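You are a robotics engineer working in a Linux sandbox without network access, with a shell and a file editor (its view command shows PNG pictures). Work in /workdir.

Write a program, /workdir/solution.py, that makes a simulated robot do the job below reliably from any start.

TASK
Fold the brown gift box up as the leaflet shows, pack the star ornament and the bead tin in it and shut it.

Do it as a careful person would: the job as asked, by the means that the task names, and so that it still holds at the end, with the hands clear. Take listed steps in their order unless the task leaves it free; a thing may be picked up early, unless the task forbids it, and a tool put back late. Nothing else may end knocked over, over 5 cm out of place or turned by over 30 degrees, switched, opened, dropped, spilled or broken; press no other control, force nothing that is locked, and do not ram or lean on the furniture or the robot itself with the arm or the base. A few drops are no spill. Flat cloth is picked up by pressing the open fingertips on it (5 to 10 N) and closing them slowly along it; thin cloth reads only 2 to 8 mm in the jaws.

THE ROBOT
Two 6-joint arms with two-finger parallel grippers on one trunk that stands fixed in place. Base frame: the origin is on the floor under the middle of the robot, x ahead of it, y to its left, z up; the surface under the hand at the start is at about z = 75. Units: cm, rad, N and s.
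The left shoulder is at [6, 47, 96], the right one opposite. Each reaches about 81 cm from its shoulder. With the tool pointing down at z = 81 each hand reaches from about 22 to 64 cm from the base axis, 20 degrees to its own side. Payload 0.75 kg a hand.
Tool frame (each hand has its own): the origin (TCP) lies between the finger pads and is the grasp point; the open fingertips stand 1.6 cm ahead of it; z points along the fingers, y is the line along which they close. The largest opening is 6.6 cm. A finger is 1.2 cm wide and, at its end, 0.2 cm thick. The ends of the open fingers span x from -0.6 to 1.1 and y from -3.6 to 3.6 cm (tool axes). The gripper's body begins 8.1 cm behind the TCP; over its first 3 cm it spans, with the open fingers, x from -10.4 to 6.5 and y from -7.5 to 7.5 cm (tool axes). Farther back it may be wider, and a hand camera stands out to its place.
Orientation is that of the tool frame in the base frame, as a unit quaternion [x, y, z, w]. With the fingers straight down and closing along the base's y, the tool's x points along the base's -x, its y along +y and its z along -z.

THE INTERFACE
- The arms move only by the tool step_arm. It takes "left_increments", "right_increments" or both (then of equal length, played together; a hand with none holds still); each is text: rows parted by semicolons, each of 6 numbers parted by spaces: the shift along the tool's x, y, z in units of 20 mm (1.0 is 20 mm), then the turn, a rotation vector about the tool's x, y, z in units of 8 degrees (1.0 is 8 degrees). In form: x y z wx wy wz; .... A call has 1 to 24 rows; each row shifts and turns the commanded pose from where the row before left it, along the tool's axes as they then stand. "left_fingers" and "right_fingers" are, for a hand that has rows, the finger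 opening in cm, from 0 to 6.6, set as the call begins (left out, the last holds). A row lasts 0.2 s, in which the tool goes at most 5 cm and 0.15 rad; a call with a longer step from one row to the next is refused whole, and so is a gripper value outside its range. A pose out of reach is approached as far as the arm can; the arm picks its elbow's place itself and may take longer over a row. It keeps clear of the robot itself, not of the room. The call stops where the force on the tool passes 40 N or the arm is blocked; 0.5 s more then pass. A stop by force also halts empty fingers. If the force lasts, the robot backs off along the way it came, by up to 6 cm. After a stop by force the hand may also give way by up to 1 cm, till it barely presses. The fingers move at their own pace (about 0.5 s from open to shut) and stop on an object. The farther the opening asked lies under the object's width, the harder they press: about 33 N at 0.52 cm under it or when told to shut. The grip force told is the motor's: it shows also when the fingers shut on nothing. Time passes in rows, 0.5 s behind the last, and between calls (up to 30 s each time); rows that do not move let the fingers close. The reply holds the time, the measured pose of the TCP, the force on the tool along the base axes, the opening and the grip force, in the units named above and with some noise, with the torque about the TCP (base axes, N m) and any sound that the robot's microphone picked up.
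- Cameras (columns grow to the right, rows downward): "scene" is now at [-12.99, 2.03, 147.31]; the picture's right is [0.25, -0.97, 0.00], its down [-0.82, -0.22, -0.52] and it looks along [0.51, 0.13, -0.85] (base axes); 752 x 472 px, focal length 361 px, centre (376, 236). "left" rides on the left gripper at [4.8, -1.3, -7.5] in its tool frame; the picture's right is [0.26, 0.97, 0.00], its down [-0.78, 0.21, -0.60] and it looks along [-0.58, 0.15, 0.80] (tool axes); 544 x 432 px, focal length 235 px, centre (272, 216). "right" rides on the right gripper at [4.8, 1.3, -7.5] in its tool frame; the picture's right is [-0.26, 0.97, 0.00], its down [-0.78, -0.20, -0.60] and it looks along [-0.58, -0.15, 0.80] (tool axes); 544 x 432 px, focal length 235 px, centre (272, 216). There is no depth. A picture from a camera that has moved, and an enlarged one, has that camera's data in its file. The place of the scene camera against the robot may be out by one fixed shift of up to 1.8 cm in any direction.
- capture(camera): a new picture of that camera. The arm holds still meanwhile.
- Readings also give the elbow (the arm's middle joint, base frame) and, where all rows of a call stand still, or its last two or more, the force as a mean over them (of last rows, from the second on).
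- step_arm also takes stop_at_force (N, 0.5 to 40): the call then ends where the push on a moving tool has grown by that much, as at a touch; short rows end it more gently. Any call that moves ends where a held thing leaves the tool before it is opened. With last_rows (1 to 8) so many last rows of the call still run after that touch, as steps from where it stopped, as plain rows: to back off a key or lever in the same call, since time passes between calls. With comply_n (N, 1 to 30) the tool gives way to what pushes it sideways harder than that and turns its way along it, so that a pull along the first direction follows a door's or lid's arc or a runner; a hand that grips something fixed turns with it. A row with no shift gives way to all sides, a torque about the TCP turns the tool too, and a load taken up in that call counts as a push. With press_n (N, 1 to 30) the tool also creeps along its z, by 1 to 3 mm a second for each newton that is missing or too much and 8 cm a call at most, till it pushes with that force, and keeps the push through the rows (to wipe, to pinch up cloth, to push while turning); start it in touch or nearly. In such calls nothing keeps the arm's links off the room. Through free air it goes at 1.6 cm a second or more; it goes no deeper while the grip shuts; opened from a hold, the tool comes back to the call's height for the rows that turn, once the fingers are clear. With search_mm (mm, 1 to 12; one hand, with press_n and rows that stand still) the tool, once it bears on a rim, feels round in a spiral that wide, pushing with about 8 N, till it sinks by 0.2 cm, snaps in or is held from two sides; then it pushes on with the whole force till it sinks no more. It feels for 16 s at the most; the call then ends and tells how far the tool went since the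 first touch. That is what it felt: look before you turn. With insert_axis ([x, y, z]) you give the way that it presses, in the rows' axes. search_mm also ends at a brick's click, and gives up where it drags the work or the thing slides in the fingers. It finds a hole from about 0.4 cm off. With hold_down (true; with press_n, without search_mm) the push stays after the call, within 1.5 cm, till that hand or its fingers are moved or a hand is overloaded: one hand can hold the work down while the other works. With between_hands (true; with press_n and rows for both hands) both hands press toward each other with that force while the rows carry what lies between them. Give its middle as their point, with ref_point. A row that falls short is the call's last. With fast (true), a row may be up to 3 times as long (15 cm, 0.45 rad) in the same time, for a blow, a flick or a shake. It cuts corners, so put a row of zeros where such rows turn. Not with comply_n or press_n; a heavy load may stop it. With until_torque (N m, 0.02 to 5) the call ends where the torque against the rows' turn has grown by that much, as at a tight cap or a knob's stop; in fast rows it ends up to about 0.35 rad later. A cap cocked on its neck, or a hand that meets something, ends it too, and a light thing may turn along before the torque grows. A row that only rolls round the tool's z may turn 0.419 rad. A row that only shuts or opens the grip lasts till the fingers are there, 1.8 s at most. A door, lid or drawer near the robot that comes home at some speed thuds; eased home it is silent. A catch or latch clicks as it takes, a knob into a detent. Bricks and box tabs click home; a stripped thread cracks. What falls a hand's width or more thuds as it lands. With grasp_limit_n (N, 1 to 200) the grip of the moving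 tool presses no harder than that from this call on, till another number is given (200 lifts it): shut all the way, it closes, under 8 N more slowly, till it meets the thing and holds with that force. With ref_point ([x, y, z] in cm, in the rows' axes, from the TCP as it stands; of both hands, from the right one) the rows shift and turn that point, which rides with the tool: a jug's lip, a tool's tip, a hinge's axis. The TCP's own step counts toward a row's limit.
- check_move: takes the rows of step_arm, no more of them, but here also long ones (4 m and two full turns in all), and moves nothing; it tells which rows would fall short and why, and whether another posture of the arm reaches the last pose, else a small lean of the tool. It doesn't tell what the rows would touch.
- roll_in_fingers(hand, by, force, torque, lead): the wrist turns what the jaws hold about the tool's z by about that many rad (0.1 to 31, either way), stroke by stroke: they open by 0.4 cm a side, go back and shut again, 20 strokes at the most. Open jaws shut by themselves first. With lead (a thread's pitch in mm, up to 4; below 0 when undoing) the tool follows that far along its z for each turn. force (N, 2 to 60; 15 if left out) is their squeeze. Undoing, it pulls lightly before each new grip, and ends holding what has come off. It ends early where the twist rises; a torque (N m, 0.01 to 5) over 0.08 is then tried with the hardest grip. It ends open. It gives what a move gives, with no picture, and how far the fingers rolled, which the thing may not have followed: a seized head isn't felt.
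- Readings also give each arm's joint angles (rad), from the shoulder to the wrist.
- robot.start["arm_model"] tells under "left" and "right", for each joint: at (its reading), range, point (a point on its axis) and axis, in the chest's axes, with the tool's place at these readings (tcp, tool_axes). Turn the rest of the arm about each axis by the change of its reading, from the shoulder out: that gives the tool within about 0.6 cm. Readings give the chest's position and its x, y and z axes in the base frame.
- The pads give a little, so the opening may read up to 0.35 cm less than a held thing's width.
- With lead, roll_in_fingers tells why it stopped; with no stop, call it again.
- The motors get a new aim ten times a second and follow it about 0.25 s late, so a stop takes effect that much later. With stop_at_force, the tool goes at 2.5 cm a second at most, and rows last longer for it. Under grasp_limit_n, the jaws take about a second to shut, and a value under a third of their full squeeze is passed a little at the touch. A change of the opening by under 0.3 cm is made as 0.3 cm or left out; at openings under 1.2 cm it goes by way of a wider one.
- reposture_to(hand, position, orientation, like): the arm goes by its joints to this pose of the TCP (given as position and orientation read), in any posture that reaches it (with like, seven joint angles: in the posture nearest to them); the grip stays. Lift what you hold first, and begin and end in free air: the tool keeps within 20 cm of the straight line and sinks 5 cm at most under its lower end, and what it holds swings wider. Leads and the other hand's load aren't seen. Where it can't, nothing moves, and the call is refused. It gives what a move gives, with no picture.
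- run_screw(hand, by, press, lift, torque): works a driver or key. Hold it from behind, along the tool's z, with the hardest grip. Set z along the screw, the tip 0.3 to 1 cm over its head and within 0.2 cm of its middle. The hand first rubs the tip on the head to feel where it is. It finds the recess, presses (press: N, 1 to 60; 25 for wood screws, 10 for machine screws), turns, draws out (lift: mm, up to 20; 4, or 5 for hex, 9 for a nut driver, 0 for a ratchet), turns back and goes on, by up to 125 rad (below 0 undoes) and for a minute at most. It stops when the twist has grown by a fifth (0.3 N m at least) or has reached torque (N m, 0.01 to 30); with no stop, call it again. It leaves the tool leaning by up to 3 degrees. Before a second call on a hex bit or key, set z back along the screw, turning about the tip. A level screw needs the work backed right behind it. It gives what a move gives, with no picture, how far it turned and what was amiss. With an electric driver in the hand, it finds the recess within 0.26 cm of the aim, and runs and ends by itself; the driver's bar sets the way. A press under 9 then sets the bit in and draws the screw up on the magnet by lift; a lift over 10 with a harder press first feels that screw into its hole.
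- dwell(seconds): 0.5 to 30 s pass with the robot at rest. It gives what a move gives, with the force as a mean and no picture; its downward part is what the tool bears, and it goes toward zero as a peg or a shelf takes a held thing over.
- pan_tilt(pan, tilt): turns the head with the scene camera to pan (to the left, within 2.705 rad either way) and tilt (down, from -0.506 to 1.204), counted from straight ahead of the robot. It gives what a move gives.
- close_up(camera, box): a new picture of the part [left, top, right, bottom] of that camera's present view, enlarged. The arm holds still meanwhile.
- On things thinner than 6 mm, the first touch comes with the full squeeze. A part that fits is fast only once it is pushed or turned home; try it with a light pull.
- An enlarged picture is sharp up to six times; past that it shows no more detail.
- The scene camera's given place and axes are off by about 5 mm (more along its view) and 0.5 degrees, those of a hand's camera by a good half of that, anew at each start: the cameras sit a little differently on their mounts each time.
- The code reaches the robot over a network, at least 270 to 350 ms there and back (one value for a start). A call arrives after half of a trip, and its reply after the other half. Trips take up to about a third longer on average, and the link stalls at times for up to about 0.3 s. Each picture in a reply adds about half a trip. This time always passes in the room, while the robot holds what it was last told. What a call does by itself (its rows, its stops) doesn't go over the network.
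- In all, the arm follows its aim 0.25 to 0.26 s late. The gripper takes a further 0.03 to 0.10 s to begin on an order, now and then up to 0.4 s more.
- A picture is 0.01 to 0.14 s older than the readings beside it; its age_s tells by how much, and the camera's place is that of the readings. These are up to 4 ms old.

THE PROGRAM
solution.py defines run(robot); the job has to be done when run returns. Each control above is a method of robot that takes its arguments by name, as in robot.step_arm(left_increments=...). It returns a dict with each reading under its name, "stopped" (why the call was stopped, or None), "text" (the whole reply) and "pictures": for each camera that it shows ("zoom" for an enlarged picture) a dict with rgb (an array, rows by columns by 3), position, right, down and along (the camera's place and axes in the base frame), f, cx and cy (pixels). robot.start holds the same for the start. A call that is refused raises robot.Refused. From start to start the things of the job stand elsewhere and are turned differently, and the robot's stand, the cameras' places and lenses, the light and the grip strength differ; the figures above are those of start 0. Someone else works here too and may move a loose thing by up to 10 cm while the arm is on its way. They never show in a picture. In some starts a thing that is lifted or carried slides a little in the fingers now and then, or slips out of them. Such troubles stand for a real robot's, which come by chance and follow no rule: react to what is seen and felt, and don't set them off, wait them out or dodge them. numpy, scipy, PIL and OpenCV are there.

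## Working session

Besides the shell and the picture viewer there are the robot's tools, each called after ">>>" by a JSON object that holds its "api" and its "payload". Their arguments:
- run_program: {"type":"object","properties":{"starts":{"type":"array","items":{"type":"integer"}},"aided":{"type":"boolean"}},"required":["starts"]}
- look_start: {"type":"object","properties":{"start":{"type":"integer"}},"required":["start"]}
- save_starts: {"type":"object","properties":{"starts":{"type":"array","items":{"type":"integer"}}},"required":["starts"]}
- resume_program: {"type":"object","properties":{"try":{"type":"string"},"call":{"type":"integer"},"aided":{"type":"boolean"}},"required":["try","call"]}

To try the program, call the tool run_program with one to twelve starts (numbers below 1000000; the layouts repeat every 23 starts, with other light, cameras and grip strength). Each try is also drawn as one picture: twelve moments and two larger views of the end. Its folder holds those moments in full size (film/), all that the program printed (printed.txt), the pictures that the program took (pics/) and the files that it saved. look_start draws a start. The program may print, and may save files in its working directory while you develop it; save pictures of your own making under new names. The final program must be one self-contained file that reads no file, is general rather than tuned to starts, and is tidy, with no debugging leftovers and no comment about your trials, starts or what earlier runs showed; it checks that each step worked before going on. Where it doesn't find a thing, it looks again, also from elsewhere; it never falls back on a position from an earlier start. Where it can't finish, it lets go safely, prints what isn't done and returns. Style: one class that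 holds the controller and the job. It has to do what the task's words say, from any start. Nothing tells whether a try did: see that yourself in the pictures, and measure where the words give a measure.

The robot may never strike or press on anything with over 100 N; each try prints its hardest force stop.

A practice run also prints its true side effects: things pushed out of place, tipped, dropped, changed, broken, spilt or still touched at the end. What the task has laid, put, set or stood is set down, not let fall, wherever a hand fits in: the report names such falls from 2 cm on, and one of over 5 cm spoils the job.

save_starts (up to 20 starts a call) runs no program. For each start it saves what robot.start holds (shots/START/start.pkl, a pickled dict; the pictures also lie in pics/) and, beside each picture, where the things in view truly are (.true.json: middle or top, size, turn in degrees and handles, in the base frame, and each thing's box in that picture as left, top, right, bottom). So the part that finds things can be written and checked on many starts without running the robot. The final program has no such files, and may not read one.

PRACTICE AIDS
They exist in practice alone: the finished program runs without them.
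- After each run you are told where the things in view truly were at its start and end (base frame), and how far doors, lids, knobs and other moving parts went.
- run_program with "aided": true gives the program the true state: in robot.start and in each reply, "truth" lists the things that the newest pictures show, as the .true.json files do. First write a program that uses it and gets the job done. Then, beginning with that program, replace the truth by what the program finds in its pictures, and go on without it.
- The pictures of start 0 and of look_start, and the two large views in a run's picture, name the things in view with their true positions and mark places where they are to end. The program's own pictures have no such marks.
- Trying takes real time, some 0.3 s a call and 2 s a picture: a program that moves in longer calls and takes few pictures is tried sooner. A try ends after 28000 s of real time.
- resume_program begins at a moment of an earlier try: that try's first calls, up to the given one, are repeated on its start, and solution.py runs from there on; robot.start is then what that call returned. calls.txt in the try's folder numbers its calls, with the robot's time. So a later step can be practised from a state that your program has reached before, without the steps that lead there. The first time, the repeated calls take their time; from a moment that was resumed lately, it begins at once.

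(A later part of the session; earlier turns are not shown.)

```bash
cd /workdir; cat devrun.py; cat solution.py; cat tools/dry.py; cat tools/mont.py tools/vis.py
```

```text
"""Development wrapper: logs, checkpoints, and (aided) repairs the estimate from the truth."""
import sys,os,pickle,time,copy,traceback; sys.path.insert(0,'/workdir')
from final import *
np.set_printoptions(precision=1,suppress=True,linewidth=220)
TN={'front':'front wall','top':'wall top','inner':'inner wall','back':'back wall','flap':'lid flap','right wing':'right lid wing','left wing':'left lid wing'}
SHORT=dict(zip(NAMES,'base front top inner back lid flap Rs Rf Rb Rw Ls Lf Lb Lw'.split()))
def parse(truths):
    T={}
    for t in truths:
        for k in t or (): T[k['name']]=k
    ang={n:T['brown gift box '+TN.get(n,n)]['now'] for n in NAMES[1:] if 'brown gift box '+TN.get(n,n) in T}
    b=T.get('brown gift box'); place=None
    if b: place=np.array([*b['centre'][:2],b['yaw']%360-180])
    return Record(angles=ang,place=place,tilt=b and b.get('tilt'),things={n:T[n] for n in THINGS if n in T},raw=T)
class Dev(GiftBoxJob):
    REPAIR=True; STOP=None; DETAIL=(); LOUD=False
    def __init__(s,robot):
        super().__init__(robot); s.calls=0; s.nfit=0; s.t0=time.time(); s.known={}; s.step=''; s.last_truth=robot.start.get('truth')
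    def say(s,*a,quiet=False):
        for f in [open('log.txt','a')]+[sys.stdout]*(not quiet and s.LOUD): print('[%d %.0fs]'%(s.calls,s.reply['time_s']),*a,flush=True,file=f)
    def hands(s): return ' '.join('%s op %.2f tip %s miss %s F %s'%(h[0],s.opening(h),np.array2string(s.tip(h,True)[:3,3],precision=2),(s.tip(h,True)-s.tip(h))[:3,3],np.round(s.box()[:3,:3].T@s.reply[h+'_ft_force']).astype(int)) for h in s.engaged)
    def attempt(s,aim,action,*a):
        def f():
            try: action(*a)
            except RuntimeError as e: s.say('TROUBLE',aim,e,'@',[l.name for l in traceback.extract_tb(e.__traceback__)][2:],quiet=True); raise
        return super().attempt(aim,f)
    def call(s,control,**a):
        s.calls+=1; r=super().call(control,**a)
        if r.get('pictures'): s.last_pic=next(iter(r['pictures'].values())); s.last_truth=r.get('truth')
        extra=[l for l in r['text'].split('\n') if l and not l.startswith(('time_s','left_','right_','chest','head pan','left joints','right joints','stops so far'))]
        if extra and control in('step_arm','dwell'): s.say('TEXT',' | '.join(extra)[:110])
        return r
    def snap(s,camera,around=None):
        v=super().snap(camera,around); v.raw=s.last_pic; v.truth=s.last_truth; return v
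    def allowed(s,*a):
        s.calls+=1; ok=super().allowed(*a)
        if not ok: s.say('route refused')
        return ok
    def pause(s,seconds):
        super().pause(seconds); s.peek('held')
    def peek(s,tag,force=False):
        if not(force or any(d in s.step for d in s.DETAIL)): return
        h=s.engaged[-1] if s.engaged else 'left'; v=s.snap(h); T=parse([v.truth]); s.npeek=getattr(s,'npeek',0)+1
        cv2.imwrite('p%03d.png'%s.npeek,v.raw['rgb'][...,::-1])
        s.say('peek',s.npeek,tag,T.place,T.tilt,' '.join('%s=%.0f'%(SHORT[n],a) for n,a in T.angles.items() if abs(a-s.known.get(n,0))>1.5),'|',s.hands(),quiet=True)
        s.known.update({n:a for n,a in T.angles.items() if abs(a-s.known.get(n,0))>1.5})
    def send(s,*a,**o):
        super().send(*a,**o)
        if s.engaged and not s.free:
            if any(d+'!' in s.DETAIL for d in s.step.split()): s.peek('go',True)
            else: s.say('  move',s.hands(),quiet=True)
    free=False
    def play(s,rows,jaws,free=False,**o):
        s.free=free
        try: super().play(rows,jaws,free,**o)
        finally: s.free=False
    def settle(s,*a,**k):
        d,s.DETAIL=s.DETAIL,()
        try: super().settle(*a,**k)
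        finally: s.DETAIL=d
    def refit(s,views,released=False):
        s.nfit+=1; T=parse([v.truth for v in sorted(views,key=lambda v:v.camera)])
        rec=dict(state=s.state.copy(),spread=s.spread.copy(),unsure=dict(s.unsure),mat=s.mat,clutter=s.clutter,mount={h:s.arms[h].mount for h in HANDS},engaged=list(s.engaged),
                 views=[dict(camera=v.camera,joints=getattr(v,'joints',None),truth=v.truth,pic={k:(cv2.imencode('.png',x)[1] if k=='rgb' else x) for k,x in v.raw.items()}) for v in views],step=s.step,known=dict(s.known),released=released)
        t=time.time(); super().refit(views,released); t=time.time()-t; note=''
        if T.place is not None or T.angles:
            s.known.update(T.angles); err={n:s.angle(n)-x for n,x in T.angles.items()}; perr=s.state[PLACE]-T.place if T.place is not None else np.zeros(3)
            bad={n:e for n,e in err.items() if abs(e)>2.5 and n!='top' and not(n=='inner' and abs(e+err.get('top',0))<3)}
            note='true %s perr %s %s | '%(T.place,perr,'TILT%s'%T.tilt if T.tilt else '')+' '.join('%s=%.0f(%+.0f)'%(SHORT[n],T.angles[n],err[n]) for n in T.angles if n in rec['unsure'] or n in bad)
            if s.REPAIR and released and (max(map(abs,bad.values()),default=0)>5 or np.abs(perr/(.7,.7,2)).max()>1):
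                note+=' REPAIRED'; s.state,s.spread=rec['state'].copy(),rec['spread'].copy()
                if T.place is not None: s.state[PLACE]=T.place
                s.state[ANGLES]=[s.known.get(n,s.angle(n)) for n in NAMES[1:]]
                s.spread[:17]=0; s.spread[:,:17]=0; s.doubt(slice(0,17),[.05]*3+[.3]*14)
                s.spread=inverse(s.fit(views,np.ones(len(NAMES),bool),(.8,.5,.35,.25,.18,.14)))
        else: note='est %s '%s.state[PLACE]+' '.join('%s=%.0f'%(SHORT[n],s.angle(n)) for n in NAMES if n in rec['unsure'])
        rec['after']=s.state.copy(); pickle.dump(rec,open('fit%03d.pkl'%s.nfit,'wb'))
        s.say('fit',s.nfit,''.join(v.camera[0] for v in views),'%.0fs'%t,note)
    def begin(s,key,extra=0.):
        ways=super().begin(key,extra); s.step=' '.join(key)
        s.say('BEGIN',s.step,s.state[PLACE],'cost %.1f'%s.choose(key,extra)[1],[' '.join('%s'%v if k=='hand' else '%g'%v for k,v in vars(w).items() if k!='index') for w in ways]); return ways
    def haul(s,hand,*a):
        p=s.state[PLACE].copy(); super().haul(hand,*a); s.say('haul',hand,p,'->',s.state[PLACE])
    def find_thing(s,name,view,*a):
        f=super().find_thing(name,view,*a); T=parse([view.truth]).things.get(name); s.nthing=getattr(s,'nthing',0)+1
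        cv2.imwrite('t%02d.png'%s.nthing,view.raw['rgb'][...,::-1])
        s.say('thing',s.nthing,name,view.camera,f and (f.place,f.height,round(float(f.score),2)),T and (T['centre'],T['yaw'],T['tilt'])); return f
    def checkpoint(s):
        st={k:v for k,v in s.__dict__.items() if k not in('robot','stages','reply','last_pic','head','places')}
        st['head']=Record(camera='scene',pose=s.head.pose,focus=s.head.focus,centre=s.head.centre,size=s.head.size)
        st['reply']={k:v for k,v in s.reply.items() if k!='pictures'}; st['goal']=s.goal_index
        pickle.dump(st,open('ck%d.pkl'%s.calls,'wb'))
    def insist(s,goal,lack,step,tries):
        s.goal_index=[g[0] for g in s.goals()].index(goal)
        if s.goal_index<getattr(s,'first_goal',0): return True
        if s.STOP and s.STOP in goal: return False
        def logged():
            s.checkpoint(); s.say('GOAL',goal,'lack %.0f'%lack(),'real %.0f'%(time.time()-s.t0)); step()
        return super().insist(goal,lack,logged,min(tries,getattr(s,'TRIES',99)))
    def look_round(s):
        if not getattr(s,'resume',None): return super().look_round()
        st=pickle.load(open(s.resume,'rb')); s.first_goal=st.pop('goal'); st.pop('t0'); [st.pop(k,None) for k in list(st) if k.isupper() or k in('resume','first_goal')]; s.__dict__.update(st); s.unsure={}
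        for a in s.arms.values(): a.__dict__.setdefault('holding',False)
        s.plan()
def launch(robot,**o):
    d=Dev(robot); d.__dict__.update(o)
    try: d.run()
    except Exception: traceback.print_exc(file=sys.stdout)
    d.LOUD=True; d.say('END real %.0f'%(time.time()-d.t0))
import sys; sys.path.insert(0,'/workdir')
from devrun import *
import devrun
class X(Dev):
    def goals(s): return super().goals()
    def run(s):
        s.look_round(); s.LOUD=False; s.DETAIL=('wing',)
        for name,variants in (('right wing',[(0,11.7,3.4,168),(16,11.7,3.5,156),(16,11.7,3.5,168)]),('left wing',[(0,12.0,3.8,156),(24,11.5,3.2,156),(24,11.5,3.2,168)])):
            for lean,x,r,top in variants:
                def op():
                    way,holder=s.begin(('wing',name)); s.hold_front(holder); end=PANELS[name].end
                    g=lambda a:clasp(name,{**s.shape(),name:a},x*end,r,end*(90-lean))
                    s.say('VARIANT',name,lean,x,r,top)
                    s.take(way,lambda:g(s.angle(name)),3,1.6); s.overbend(way.hand,name,g,top,88)
                s.attempt('x',op); s.review()
def run(robot):
    devrun.Dev=X
    launch(robot,REPAIR=True,resume='/workdir/runs/064_start0/ck414.pkl')
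"""kinematic dry run of final.py with perfect vision: python tools/dry.py starts..."""
import sys,pickle,json,time,os; sys.path.insert(0,'/workdir')
os.environ['OMP_NUM_THREADS']=os.environ['OPENBLAS_NUM_THREADS']='1'
import numpy as np
from final import *
np.set_printoptions(precision=1,suppress=True,linewidth=200)
def truth(s):
    T={}
    for c in ('scene','left','right'):
        t=json.load(open(f'/workdir/shots/{s}/pics/000_{c}.true.json'))
        for k in (t if isinstance(t,list) else t['things']): T[k['name']]=k
    return T
class Robot:
    class Refused(Exception): pass
    def __init__(s,n):
        s.start=pickle.load(open(f'/workdir/shots/{n}/start.pkl','rb')); s.T=truth(n)
        s.now={k:v for k,v in s.start.items() if k!='pictures'}; s.now['text']='time_s'; s.now['stopped']=None; s.t=0; s.calls=0; s.pics=0
    def step_arm(s,**a):
        for h in HANDS:
            if h+'_increments' in a:
                p=np.array(s.now[h+'_position']); R=Rotation.from_quat(s.now[h+'_orientation']); rows=a[h+'_increments'].split(';'); assert len(rows)<=24
                for r in rows:
                    v=np.array(r.split(),float); assert np.linalg.norm(v[:3])<2.5 and np.linalg.norm(v[3:])*8<8.59
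                    p=p+R.apply(2*v[:3]); R=R*Rotation.from_rotvec(np.radians(8*v[3:]))
                s.now[h+'_position']=p.tolist(); s.now[h+'_orientation']=R.as_quat().tolist()
                if h+'_fingers' in a: assert 0<=a[h+'_fingers']<=6.6; s.now[h+'_opening']=max(.2,a[h+'_fingers'])
        s.t+=len(rows)*.2+.85; s.calls+=1; return dict(s.now)
    def capture(s,camera): s.t+=.5; s.pics+=1; return dict(s.now,pictures={camera:s.start['pictures'][camera]})
    def dwell(s,seconds): s.t+=seconds; s.calls+=1; return dict(s.now)
    def check_move(s,**a): return dict(text='')
    def pan_tilt(s,**a): return dict(s.now)
V=os.environ.get('V')
class Dry(GiftBoxJob):
    def compensate(s,hand,joints,force):
        super().compensate(hand,joints,force); return forward(hand,joints)[-1]
    def snap(s,*a): s.robot.pics+=1
    def look_down(s): return None,True
    def refit(s,*a,**k): s.unsure.clear()
    def seize(s,hand,*a,**k): super().seize(hand,-1,9)
    def survey(s):
        if s.mat is None or not s.clutter:
            keep=s.state.copy(); s.state[PLACE]=0; super().survey(); s.state=keep
            T=s.robot.T; b=dict(centre=(np.array(T['bead tin']['centre'])+T['star ornament']['centre'])/2,yaw=T['bead tin']['yaw']); s.clutter=[block((-4.5,-9.5,-1),(4.5,9.5,2.4),shift(*b['centre'][:2],75)@rz(b['yaw']))]
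            s.obstacles=s.clutter+s.obstacles
        return True
    def sight_box(s,*a):
        b=s.robot.T['brown gift box']; s.state[PLACE]=*b['centre'][:2],b['yaw']%360-180; return 1
    def find_thing(s,name,view,guess,spans):
        if spans[0]==4: return Record(place=np.array(guess),height=75.3)
        t=s.robot.T[name]; return Record(place=np.array([*t['centre'][:2],t['yaw']]),height=75.6)
    def plan(s):
        t=time.time(); super().plan(); print(' plan %.0fs'%(time.time()-t),len(s.places),'mat',s.mat.ravel(),'box',s.state[PLACE]); s.worst=[]
    def begin(s,key,extra=0.):
        ways=super().begin(key,extra); c=s.weigh(key,s.state[None,PLACE])[0][0][ways[0].index]; s.worst.append((round(float(c),1),key))
        if V: print('  ',key,s.state[PLACE],'cost %.1f best %.1f'%(c,s.stages[key].table.min()),[' '.join(str(v) for k,v in vars(w).items() if k!='index') for w in ways])
        return ways
    def haul(s,hand,*a):
        p=s.state[PLACE].copy(); super().haul(hand,*a); s.hauls=getattr(s,'hauls',0)+1
        if V: print('   haul',hand,p,'->',s.state[PLACE])
if __name__=='__main__':
    for n in sys.argv[1:]:
        print('start',n); t=time.time(); r=Robot(int(n)); d=Dry(r); d.run()
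        print(' robot time %.0f calls %d pics %d real %.0f hauls %d'%(r.t,r.calls,r.pics,time.time()-t,getattr(d,'hauls',0)),'worst',sorted(d.worst)[::-1][:5],flush=True)
import sys
from PIL import Image
# usage: mont.py out ncols [rot] files...
out=sys.argv[1]; n=int(sys.argv[2]); fs=sys.argv[3:]
rot=0
if fs[0]=='rot': rot=180; fs=fs[1:]
a=[Image.open(f).convert('RGB').rotate(rot) for f in fs]
w=max(i.width for i in a); h=max(i.height for i in a)
im=Image.new('RGB',(w*n,h*((len(a)+n-1)//n)))
for k,i in enumerate(a): im.paste(i,((k%n)*w,(k//n)*h))
im.save(out)
"""Offline replay of saved fits. usage: vis.py run fitno... (draws overlay) | import"""
import sys,glob; sys.path.insert(0,'/workdir')
from devrun import *
START=pickle.load(open('/workdir/shots/0/start.pkl','rb'))
J=GiftBoxJob(Record(start=START))
def load(path):
    r=pickle.load(open(path,'rb')); J.state=r['state'].copy(); J.spread=r['spread'].copy(); J.mat=r['mat']; J.clutter=r['clutter']
    J.unsure=dict(r['unsure']) if isinstance(r['unsure'],dict) else None
    if J.unsure is None:
        n=int(path[-7:-4]); prev=path[:-7]+'%03d.pkl'%(n-1)
        old=pickle.load(open(prev,'rb'))['after'] if os.path.exists(prev) else r['state']
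        J.unsure={k:old[3+NAMES.index(k)-1] for k in r['unsure']}
    for h in HANDS: J.arms[h].mount=r['mount'][h]
    views=[]
    for v in r['views']:
        p=dict(v['pic']); p['rgb']=cv2.imdecode(p['rgb'],1); w=develop(v['camera'],p); w.joints=v['joints']; w.rgb=p['rgb']; views.append(w)
    T=parse([v['truth'] for v in sorted(r['views'],key=lambda v:v['camera'])]); return r,views,T
def draw(view,reach=.14,shape=None):
    k=float(os.environ.get('K',1)); im=cv2.resize(view.rgb[...,::-1],None,fx=k,fy=k,interpolation=cv2.INTER_CUBIC)
    f=J.edges(view,shape or J.shape(),np.ones(len(NAMES),bool),reach)
    a=(J.pixels(view,f.points)+.5)*k-.5; b=(J.pixels(view,f.points+f.across*f.offset[:,None])+.5)*k-.5
    for p,q,s in zip(a,b,f.strength):
        cv2.circle(im,tuple(np.rint(p*8).astype(int)),12,(255,0,0) if s>.2 else (0,0,255),-1,cv2.LINE_AA,3)
        if s>.2: cv2.circle(im,tuple(np.rint(q*8).astype(int)),8,(0,255,255),-1,cv2.LINE_AA,3)
    return im
def errs(T,names=None):
    e={n:J.angle(n)-x for n,x in T.angles.items()}
    if 'top' in e and 'inner' in e: e['inner']+=e.pop('top')
    return e
def show(T,r):
    e=errs(T); return '%s '%(J.state[PLACE]-T.place if T.place is not None else '')+' '.join('%s=%.0f(%+.0f)'%(SHORT[n],T.angles[n],x) for n,x in e.items() if n in r['unsure'] or abs(x)>2.5)
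if __name__=='__main__':
    ims=[]
    for n in sys.argv[2:]:
        r,views,T=load(glob.glob('/workdir/runs/%s_*/fit%03d.pkl'%(sys.argv[1],int(n)))[0]); t=time.time(); J.refit(views,r.get('released',True)); print(n,show(T,r),'%.1fs'%(time.time()-t)); ims+=[draw(v) for v in views if v.camera[0] in os.environ.get('C','slr')]
    W=max(i.shape[1] for i in ims); H=max(i.shape[0] for i in ims); ims=[np.pad(i,((0,H-i.shape[0]),(0,W-i.shape[1]),(0,0))) for i in ims]; ims+=[ims[0]*0]*(len(ims)%2*(len(ims)>1))
    cv2.imwrite('/workdir/m.png',np.vstack([np.hstack(ims[k:k+2]) for k in range(0,len(ims),2)]))
```

```bash
cd /workdir; tail -70 runs/064_start0/log.txt | cut -c1-230
```

```text
[544 1176s]   move l op 6.59 tip [ 8.2  20.45  3.37] miss [-0.2  0.1 -0.2] F [ 1 -2 -2]
[545 1178s]   move l op 6.59 tip [ 8.34 20.36  3.43] miss [-0.1  0.  -0.1] F [ 3 -1 -3]
[546 1178s] thing 7 bead tin left (array([43.8, 23.3,  0. ]), np.float64(75.6), 1.0) ([43.7, 23.2, 76.4], -68.0, 0)
[549 1181s]   move l op 6.59 tip [ 8.47 20.2   0.94] miss [ 0.1 -0.1 -0. ] F [0 0 1]
[550 1184s]   move l op 4.64 tip [ 8.45 20.37  0.77] miss [ 0.   0.  -0.2] F [ 2 -1  4]
[551 1186s]   move l op 4.64 tip [ 8.62 20.19  3.39] miss [ 0.2 -0.2 -0.1] F [ 1  0 -2]
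[552 1188s]   move l op 4.64 tip [ 8.7  20.17  3.49] miss [ 0.3 -0.2  0. ] F [ 0  0 -3]
[553 1192s]   move l op 4.64 tip [ 3.22 -0.19  6.81] miss [-0.1  0.  -0.1] F [-3  5 -1]
[555 1194s]   move l op 4.64 tip [ 3.19 -0.04  1.72] miss [-0.1  0.2 -0.1] F [ 4 -5 -3]
[556 1195s]   move l op 4.64 tip [ 3.32 -0.15  1.94] miss [0.  0.  0.1] F [ 0  0 -3]
[557 1196s]   move l op 4.64 tip [ 3.33 -0.16  0.53] miss [ 0.   0.  -0.1] F [ 1 -2  3]
[558 1198s]   move l op 5.54 tip [3.2  0.01 0.37] miss [-0.1  0.2 -0.3] F [-3  5  1]
[560 1199s] thing 8 bead tin left (array([39.3,  2.6,  1.3]), 75.3, 1.0) ([39.2, 2.7, 76.1], -57.0, 0)
[563 1206s] fit 63 sl 0s true [35.9  2.8  2. ] perr [ 0.   0.  -0.8]  | Lw=86(+3)
[563 1206s] GOAL shut the lid lack 127 real 284
[563 1206s] BEGIN shut [35.9  2.8  1.2] cost 0.3 ['right 0 0', 'left 0 0 0', 'left 0 0']
[566 1211s] fit 64 ls 0s true [35.9  2.8  2. ] perr [ 0.   0.  -0.7]  | 
[568 1215s]   move l op 0.00 tip [0.11 7.81 6.3 ] miss [ 0.1  0.1 -0. ] F [ 1 -1  1]
[569 1216s]   move l op 0.00 tip [0.07 7.95 5.37] miss [ 0.1  0.2 -0.2] F [ 1  1 15]
[572 1223s] fit 65 r 0s true [35.9  2.8  2. ] perr [-0.   0.1 -0.6]  | Lw=86(+3)
[574 1226s]   move l op 0.00 tip [0.11 7.9  5.35] miss [ 0.1  0.2 -0.2] F [ 1  0 14] r op 4.80 tip [ -0.11 -21.01   8.37] miss [-0.1 -0.1 -0.1] F [ 3  0 -2]
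[575 1227s]   move l op 0.00 tip [0.11 7.9  5.35] miss [ 0.1  0.2 -0.2] F [ 0 -1 15] r op 4.80 tip [  0.06 -20.79   8.58] miss [0.1 0.2 0.1] F [-1  0  2]
[576 1228s]   move l op 0.00 tip [0.11 7.9  5.35] miss [ 0.1  0.2 -0.2] F [ 0  0 15] r op 4.80 tip [ -0.15 -20.96   8.43] miss [-0.1 -0.  -0.1] F [ 3  0 -3]
[578 1236s]   move l op 0.00 tip [0.37 8.12 5.31] miss [ 0.3  0.5 -0.2] F [ 0  4 16] r op 4.80 tip [ 0.81 -7.04  6.83] miss [ 0.8 -0.6  1. ] F [ -8 -13  13]
[579 1238s]   move l op 0.00 tip [0.37 8.12 5.31] miss [ 0.3  0.5 -0.2] F [ 0  3 16] r op 4.80 tip [ 0.84 -7.03  6.84] miss [ 0.8 -0.5  1. ] F [ -5 -10  12]
[580 1239s]   move l op 0.00 tip [ 0.11 11.46  8.54] miss [ 0.1  0.  -0. ] F [ 2 -2 -3] r op 4.84 tip [ 0.92 -6.92  6.84] miss [ 0.9 -0.4  1. ] F [-3 -5  9]
[582 1243s] fit 66 l 0s true [36.6  3.3  5. ] perr [ 0.   0.1 -0.2]  | back=91(-4) lid=40(+20) Rb=97(-11) Lb=97(-10) Lw=86(+3)
[584 1246s]   move r op 4.84 tip [ 0.64 -6.61  6.76] miss [ 0.6 -0.1  1. ] F [-8 -6 13] l op 3.39 tip [ 0.43  6.02 12.69] miss [0.4 0.3 0. ] F [-1  4  1]
[585 1247s]   move r op 4.84 tip [ 0.68 -6.57  6.76] miss [ 0.7 -0.1  1. ] F [-5 -6 10] l op 3.39 tip [ 0.13  5.21 12.09] miss [ 0.1 -0.  -0. ] F [-2  4  1]
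[586 1248s]   move r op 4.80 tip [ 0.7  -6.51  6.8 ] miss [ 0.7 -0.   1. ] F [-3 -7  8] l op 3.39 tip [-0.15  4.34 11.71] miss [-0.1 -0.3 -0. ] F [0 4 1]
[587 1250s]   move r op 4.80 tip [ 0.71 -6.47  6.79] miss [0.7 0.  1. ] F [-3 -5  7] l op 3.39 tip [-0.43  4.74 10.31] miss [-0.4 -0.2 -0.3] F [0 0 3]
[588 1251s]   move r op 4.80 tip [ 0.71 -6.45  6.78] miss [0.7 0.  1. ] F [-3 -5  7] l op 3.39 tip [-0.53  4.96  8.98] miss [-0.5 -0.4 -0.3] F [0 1 1]
[589 1253s]   move r op 4.80 tip [ 0.73 -6.43  6.78] miss [0.7 0.1 1. ] F [-2 -5  6] l op 3.39 tip [-0.71  5.11  7.96] miss [-0.7 -0.4 -0.2] F [1 1 2]
[590 1254s]   move r op 4.80 tip [ 0.74 -6.42  6.78] miss [0.7 0.1 1. ] F [-3 -5  7] l op 3.39 tip [-0.71  5.1   7.14] miss [-0.7 -0.5 -0.1] F [0 1 2]
[591 1255s]   move r op 4.80 tip [ 0.74 -6.4   6.78] miss [0.7 0.1 1. ] F [-2 -4  5] l op 3.39 tip [-0.78  5.22  6.32] miss [-0.8 -0.4 -0.2] F [-2  2  2]
[592 1258s]   move r op 4.84 tip [ 1.06 -6.73  6.99] miss [ 1.1 -0.2  1.2] F [-2 -4 11] l op 3.39 tip [0.27 7.07 6.47] miss [ 0.3  0.8 -0.5] F [-3  9  3]
[593 1260s]   move r op 4.84 tip [ 1.11 -6.89  6.87] miss [ 1.1 -0.4  1.1] F [-2 -7 10] l op 3.39 tip [0.34 7.05 5.86] miss [ 0.3  0.7 -0. ] F [-3  7  8]
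[594 1263s]   move r op 4.84 tip [ 1.14 -6.94  6.86] miss [ 1.1 -0.5  1.1] F [-2 -4 11] l op 3.43 tip [0.39 6.98 5.85] miss [0.4 0.5 0.9] F [-5 10 20]
[602 1275s] fit 67 s 1s true [37.5  6.1  3. ] perr [ 0.1 -0.  -0. ]  | lid=20(+1) flap=74(+2)
[602 1275s] GOAL shut the lid lack 111 real 325
[602 1275s] BEGIN shut [37.6  6.1  3. ] cost 0.2 ['right 0 0', 'left 0 0 0', 'left 0 0']
[605 1282s] fit 68 ls 0s true [37.5  6.1  3. ] perr [ 0.1 -0.1 -0. ]  | Lw=86(+5)
[607 1286s]   move l op 0.00 tip [0.14 7.91 6.32] miss [ 0.1  0.2 -0. ] F [ 3 -3 -2]
[608 1287s]   move l op 0.00 tip [-0.05  7.5   6.5 ] miss [-0.  -0.3  0.2] F [-1  0 -2]
[609 1288s]   move l op 0.00 tip [-0.03  7.88  6.24] miss [-0.   0.1 -0.1] F [ 1 -1  1]
[610 1290s]   move l op 0.00 tip [0.  8.1 5.2] miss [ 0.   0.4 -0.3] F [ 2  1 12]
[612 1295s] fit 69 r 0s true [37.5  6.1  3. ] perr [-0.1  0.1  0.3]  | Lw=86(+5)
[614 1297s]   move l op 0.00 tip [0.16 8.04 5.13] miss [-0.   0.4 -0.4] F [ 1  0 11] r op 4.80 tip [  0.05 -18.82  11.21] miss [ 0.  -0.2 -0.1] F [0 0 3]
[615 1298s]   move l op 0.00 tip [0.15 8.12 5.09] miss [-0.   0.5 -0.5] F [ 0  0 13] r op 4.80 tip [ -0.16 -18.58  11.14] miss [-0.2 -0.  -0.2] F [-3 -2  0]
[616 1299s]   move l op 0.00 tip [0.15 8.13 5.09] miss [-0.   0.5 -0.5] F [ 0  1 12] r op 4.80 tip [  0.12 -18.56  11.44] miss [0.1 0.  0.1] F [-3 -1  1]
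[618 1307s]   move l op 0.00 tip [0.33 8.46 5.04] miss [ 0.1  0.8 -0.5] F [-1  4 15] r op 4.80 tip [ 0.66 -6.65  7.1 ] miss [ 0.7 -0.2  1.3] F [-11 -16  19]
[619 1308s]   move l op 0.00 tip [0.33 8.46 5.04] miss [ 0.1  0.8 -0.5] F [-2  6 15] r op 4.84 tip [ 0.69 -6.62  7.09] miss [ 0.7 -0.1  1.3] F [ -6 -10  16]
[620 1310s]   move l op 0.00 tip [ 0.22 11.59  8.58] miss [0.2 0.1 0. ] F [ 2 -1 -3] r op 4.84 tip [ 0.81 -6.51  7.13] miss [ 0.8 -0.   1.3] F [-2 -5 11]
[622 1312s] fit 70 l 0s true [38.3  6.7  6. ] perr [-0.2 -0.1 -0.6]  | back=91(-1) lid=41(+16) Rb=99(-13) Lb=99(-12) Lw=86(+5)
[624 1315s]   move r op 4.84 tip [-0.06 -6.86  7.14] miss [ 0.8 -0.   1.3] F [-1 -4 10] l op 3.39 tip [ 0.22  5.64 14.09] miss [ 0.2 -0.1  0. ] F [-2  2  1]
[625 1316s]   move r op 4.84 tip [-0.06 -6.85  7.13] miss [ 0.8 -0.   1.3] F [-2 -4 11] l op 3.39 tip [-0.18  5.71 13.99] miss [-0.2 -0.  -0.1] F [ 3 -2 -1]
[626 1317s]   move r op 4.84 tip [-0.06 -6.85  7.13] miss [ 0.8 -0.   1.3] F [-2 -4 11] l op 3.39 tip [ 0.01  5.7  14.12] miss [ 0.  -0.   0.1] F [ 0  1 -2]
[627 1318s]   move r op 4.84 tip [ 0.55 -6.29  7.06] miss [0.5 0.2 1.3] F [-8 -9 16] l op 3.39 tip [ 0.4   5.25 13.44] miss [0.4 0.2 0.1] F [-2  3  3]
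[628 1319s]   move r op 4.84 tip [ 0.57 -6.28  7.08] miss [0.6 0.2 1.3] F [-6 -7 12] l op 3.39 tip [ 0.08  4.82 12.72] miss [ 0.1  0.1 -0.2] F [-2  4  1]
[629 1320s]   move r op 4.80 tip [ 0.59 -6.24  7.1 ] miss [0.6 0.2 1.3] F [-3 -7 11] l op 3.39 tip [ 0.09  4.16 12.56] miss [ 0.1 -0.1 -0.1] F [-2  6  2]
[630 1322s]   move r op 4.84 tip [ 0.62 -6.15  7.08] miss [0.6 0.3 1.3] F [-2 -5 10] l op 3.39 tip [-0.41  4.89 10.3 ] miss [-0.4 -0.1 -0.3] F [0 0 2]
[631 1324s]   move r op 4.84 tip [ 0.64 -6.13  7.07] miss [0.6 0.4 1.3] F [-2 -4 10] l op 3.39 tip [-0.59  5.2   8.88] miss [-0.6 -0.1 -0.4] F [0 1 2]
[632 1325s]   move r op 4.84 tip [ 0.65 -6.12  7.07] miss [0.6 0.4 1.3] F [-1 -4 10] l op 3.39 tip [-0.52  5.17  7.8 ] miss [-0.5 -0.3 -0.3] F [0 0 2]
[633 1327s]   move r op 4.84 tip [ 0.66 -6.11  7.07] miss [0.7 0.4 1.3] F [-2 -6 10] l op 3.39 tip [-0.57  5.25  6.86] miss [-0.6 -0.3 -0.3] F [-2  1  2]
[634 1328s]   move r op 4.84 tip [ 0.66 -6.11  7.08] miss [0.7 0.4 1.3] F [-1 -5 10] l op 3.39 tip [-0.62  5.28  6.34] miss [-0.6 -0.3 -0.2] F [-1  2  2]
[635 1330s]   move r op 4.84 tip [ 1.   -6.53  7.24] miss [ 1.  -0.   1.4] F [-5 -8 14] l op 3.39 tip [0.22 7.12 6.47] miss [ 0.2  0.9 -0.5] F [-4  9  3]
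[636 1332s]   move r op 4.84 tip [ 1.11 -6.8   7.07] miss [ 1.1 -0.3  1.3] F [-3 -7 14] l op 3.39 tip [0.55 6.96 5.92] miss [0.6 0.6 0.1] F [-2  8  8]
[637 1335s]   move r op 4.84 tip [ 1.2  -6.85  7.07] miss [ 1.2 -0.4  1.3] F [-2 -6 13] l op 3.39 tip [0.64 6.86 5.86] miss [0.6 0.4 0.9] F [-4 11 18]
[645 1348s] fit 71 s 1s true [38.9  8.5  4. ] perr [ 0.1 -0.1 -0.7]  | lid=24(+1) flap=78(+3)
[645 1348s] END real 368
```

```bash
cd /workdir; grep -E "VARIANT|peek|fit .* s|TROUBLE|BEGIN" runs/065_start0/log.txt | cut -c1-260
```

```text
[414 927s] BEGIN wing right wing [36.6 -1.9  6.3] cost 0.3 ['right 0 180', 'left 0 0 0']
[421 969s] VARIANT right wing 0 11.7 3.4 168
[431 992s] peek 24 held [36.9 -1.4  5. ] 0 lid=6 flap=-21 Rw=147 | l op 0.86 tip [0.8  8.35 2.17] miss [0.6 0.4 0.2] F [2 1 5] r op 0.66 tip [ -4.43 -17.72  13.62] miss [-0.6  0.2  0. ] F [-2 -3  4]
[439 1010s] fit 51 slr 0s true [37.  -1.5  6. ] perr [-0.  -0.1 -0.4]  | flap=-11(+10) Rw=86(-1) REPAIRED
[439 1010s] BEGIN wing right wing [37.  -1.5  6. ] cost 0.3 ['right 0 180', 'left 0 0 0']
[448 1025s] VARIANT right wing 16 11.7 3.5 156
[458 1045s] peek 25 held [37.  -1.3  6. ] 0 flap=-20 Rw=150 | l op 0.82 tip [-0.04  7.87  2.1 ] miss [0.  0.2 0.1] F [0 1 5] r op 0.27 tip [ -4.12 -17.8   13.57] miss [-0.1  0.1 -0.2] F [-4 -4  2]
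[466 1064s] fit 54 slr 0s true [37.1 -1.3  6. ] perr [ 0.   0.  -0.4]  | Rw=89(-1)
[466 1064s] BEGIN wing right wing [37.1 -1.3  5.6] cost 0.3 ['right 0 180', 'left 0 0 0']
[475 1078s] VARIANT right wing 16 11.7 3.5 168
[486 1102s] peek 26 held [37.  -1.1  5. ] 0 flap=-19 Rw=151 | l op 0.86 tip [0.05 7.76 2.2 ] miss [0.  0.1 0.2] F [0 2 6] r op 0.51 tip [ -4.11 -18.66  12.91] miss [-0.4 -0.  -0.2] F [-2 -3  3]
[494 1120s] fit 57 slr 0s true [37.2 -1.1  6. ] perr [ 0.   0.  -0.3]  | Rw=90(-1)
[509 1147s] fit 59 sl 0s true [35.4  2.1  0. ] perr [0.1 0.  0.3]  | 
[509 1147s] BEGIN wing left wing [35.5  2.1  0.3] cost 0.4 ['right 0 180', 'left 0 0 0']
[518 1161s] VARIANT left wing 0 12.0 3.8 156
[530 1187s] peek 27 held [35.3  2.   0. ] 1 lid=8 flap=-24 Lw=148 | l op 0.82 tip [-0.16  7.53  2.05] miss [-0.2 -0.2  0. ] F [0 0 4] r op 0.27 tip [  3.83 -18.75  13.99] miss [ 0.1 -0.3  0.3] F [ 4  2 -3]
[538 1206s] fit 62 slr 0s true [35.3  2.   0. ] perr [ 0.1 -0.   0.1]  | Lw=87(+1)
[538 1206s] BEGIN wing left wing [35.4  2.   0.1] cost 0.4 ['right 0 180', 'left 0 0 0']
[547 1220s] VARIANT left wing 24 11.5 3.2 156
[556 1239s] peek 28 held [35.3  2.   0. ] 0 lid=10 flap=-32 Lw=152 | l op 0.82 tip [0.01 7.78 2.01] miss [ 0.  -0.1  0. ] F [-1  0  5] r op 0.20 tip [  4.17 -18.41  13.19] miss [-0.1 -0.2 -0.1] F [2 3 1]
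[564 1258s] fit 65 slr 0s true [35.5  2.2  0. ] perr [ 0.  -0.1 -0.3]  | inner=107(+3) flap=1(-4) Rw=90(-3) Lw=91(+3)
[564 1258s] BEGIN wing left wing [35.5  2.1 -0.3] cost 0.4 ['right 0 180', 'left 0 0 0']
[573 1271s] VARIANT left wing 24 11.5 3.2 168
[579 1282s] TROUBLE x the right arm cannot reach that far @ ['overbend', 'go', 'interpolate']
[586 1296s] fit 68 slr 0s true [35.4  2.1  0. ] perr [ 0.1 -0.1 -0.5]  | inner=108(+4) Lw=91(+2)
```

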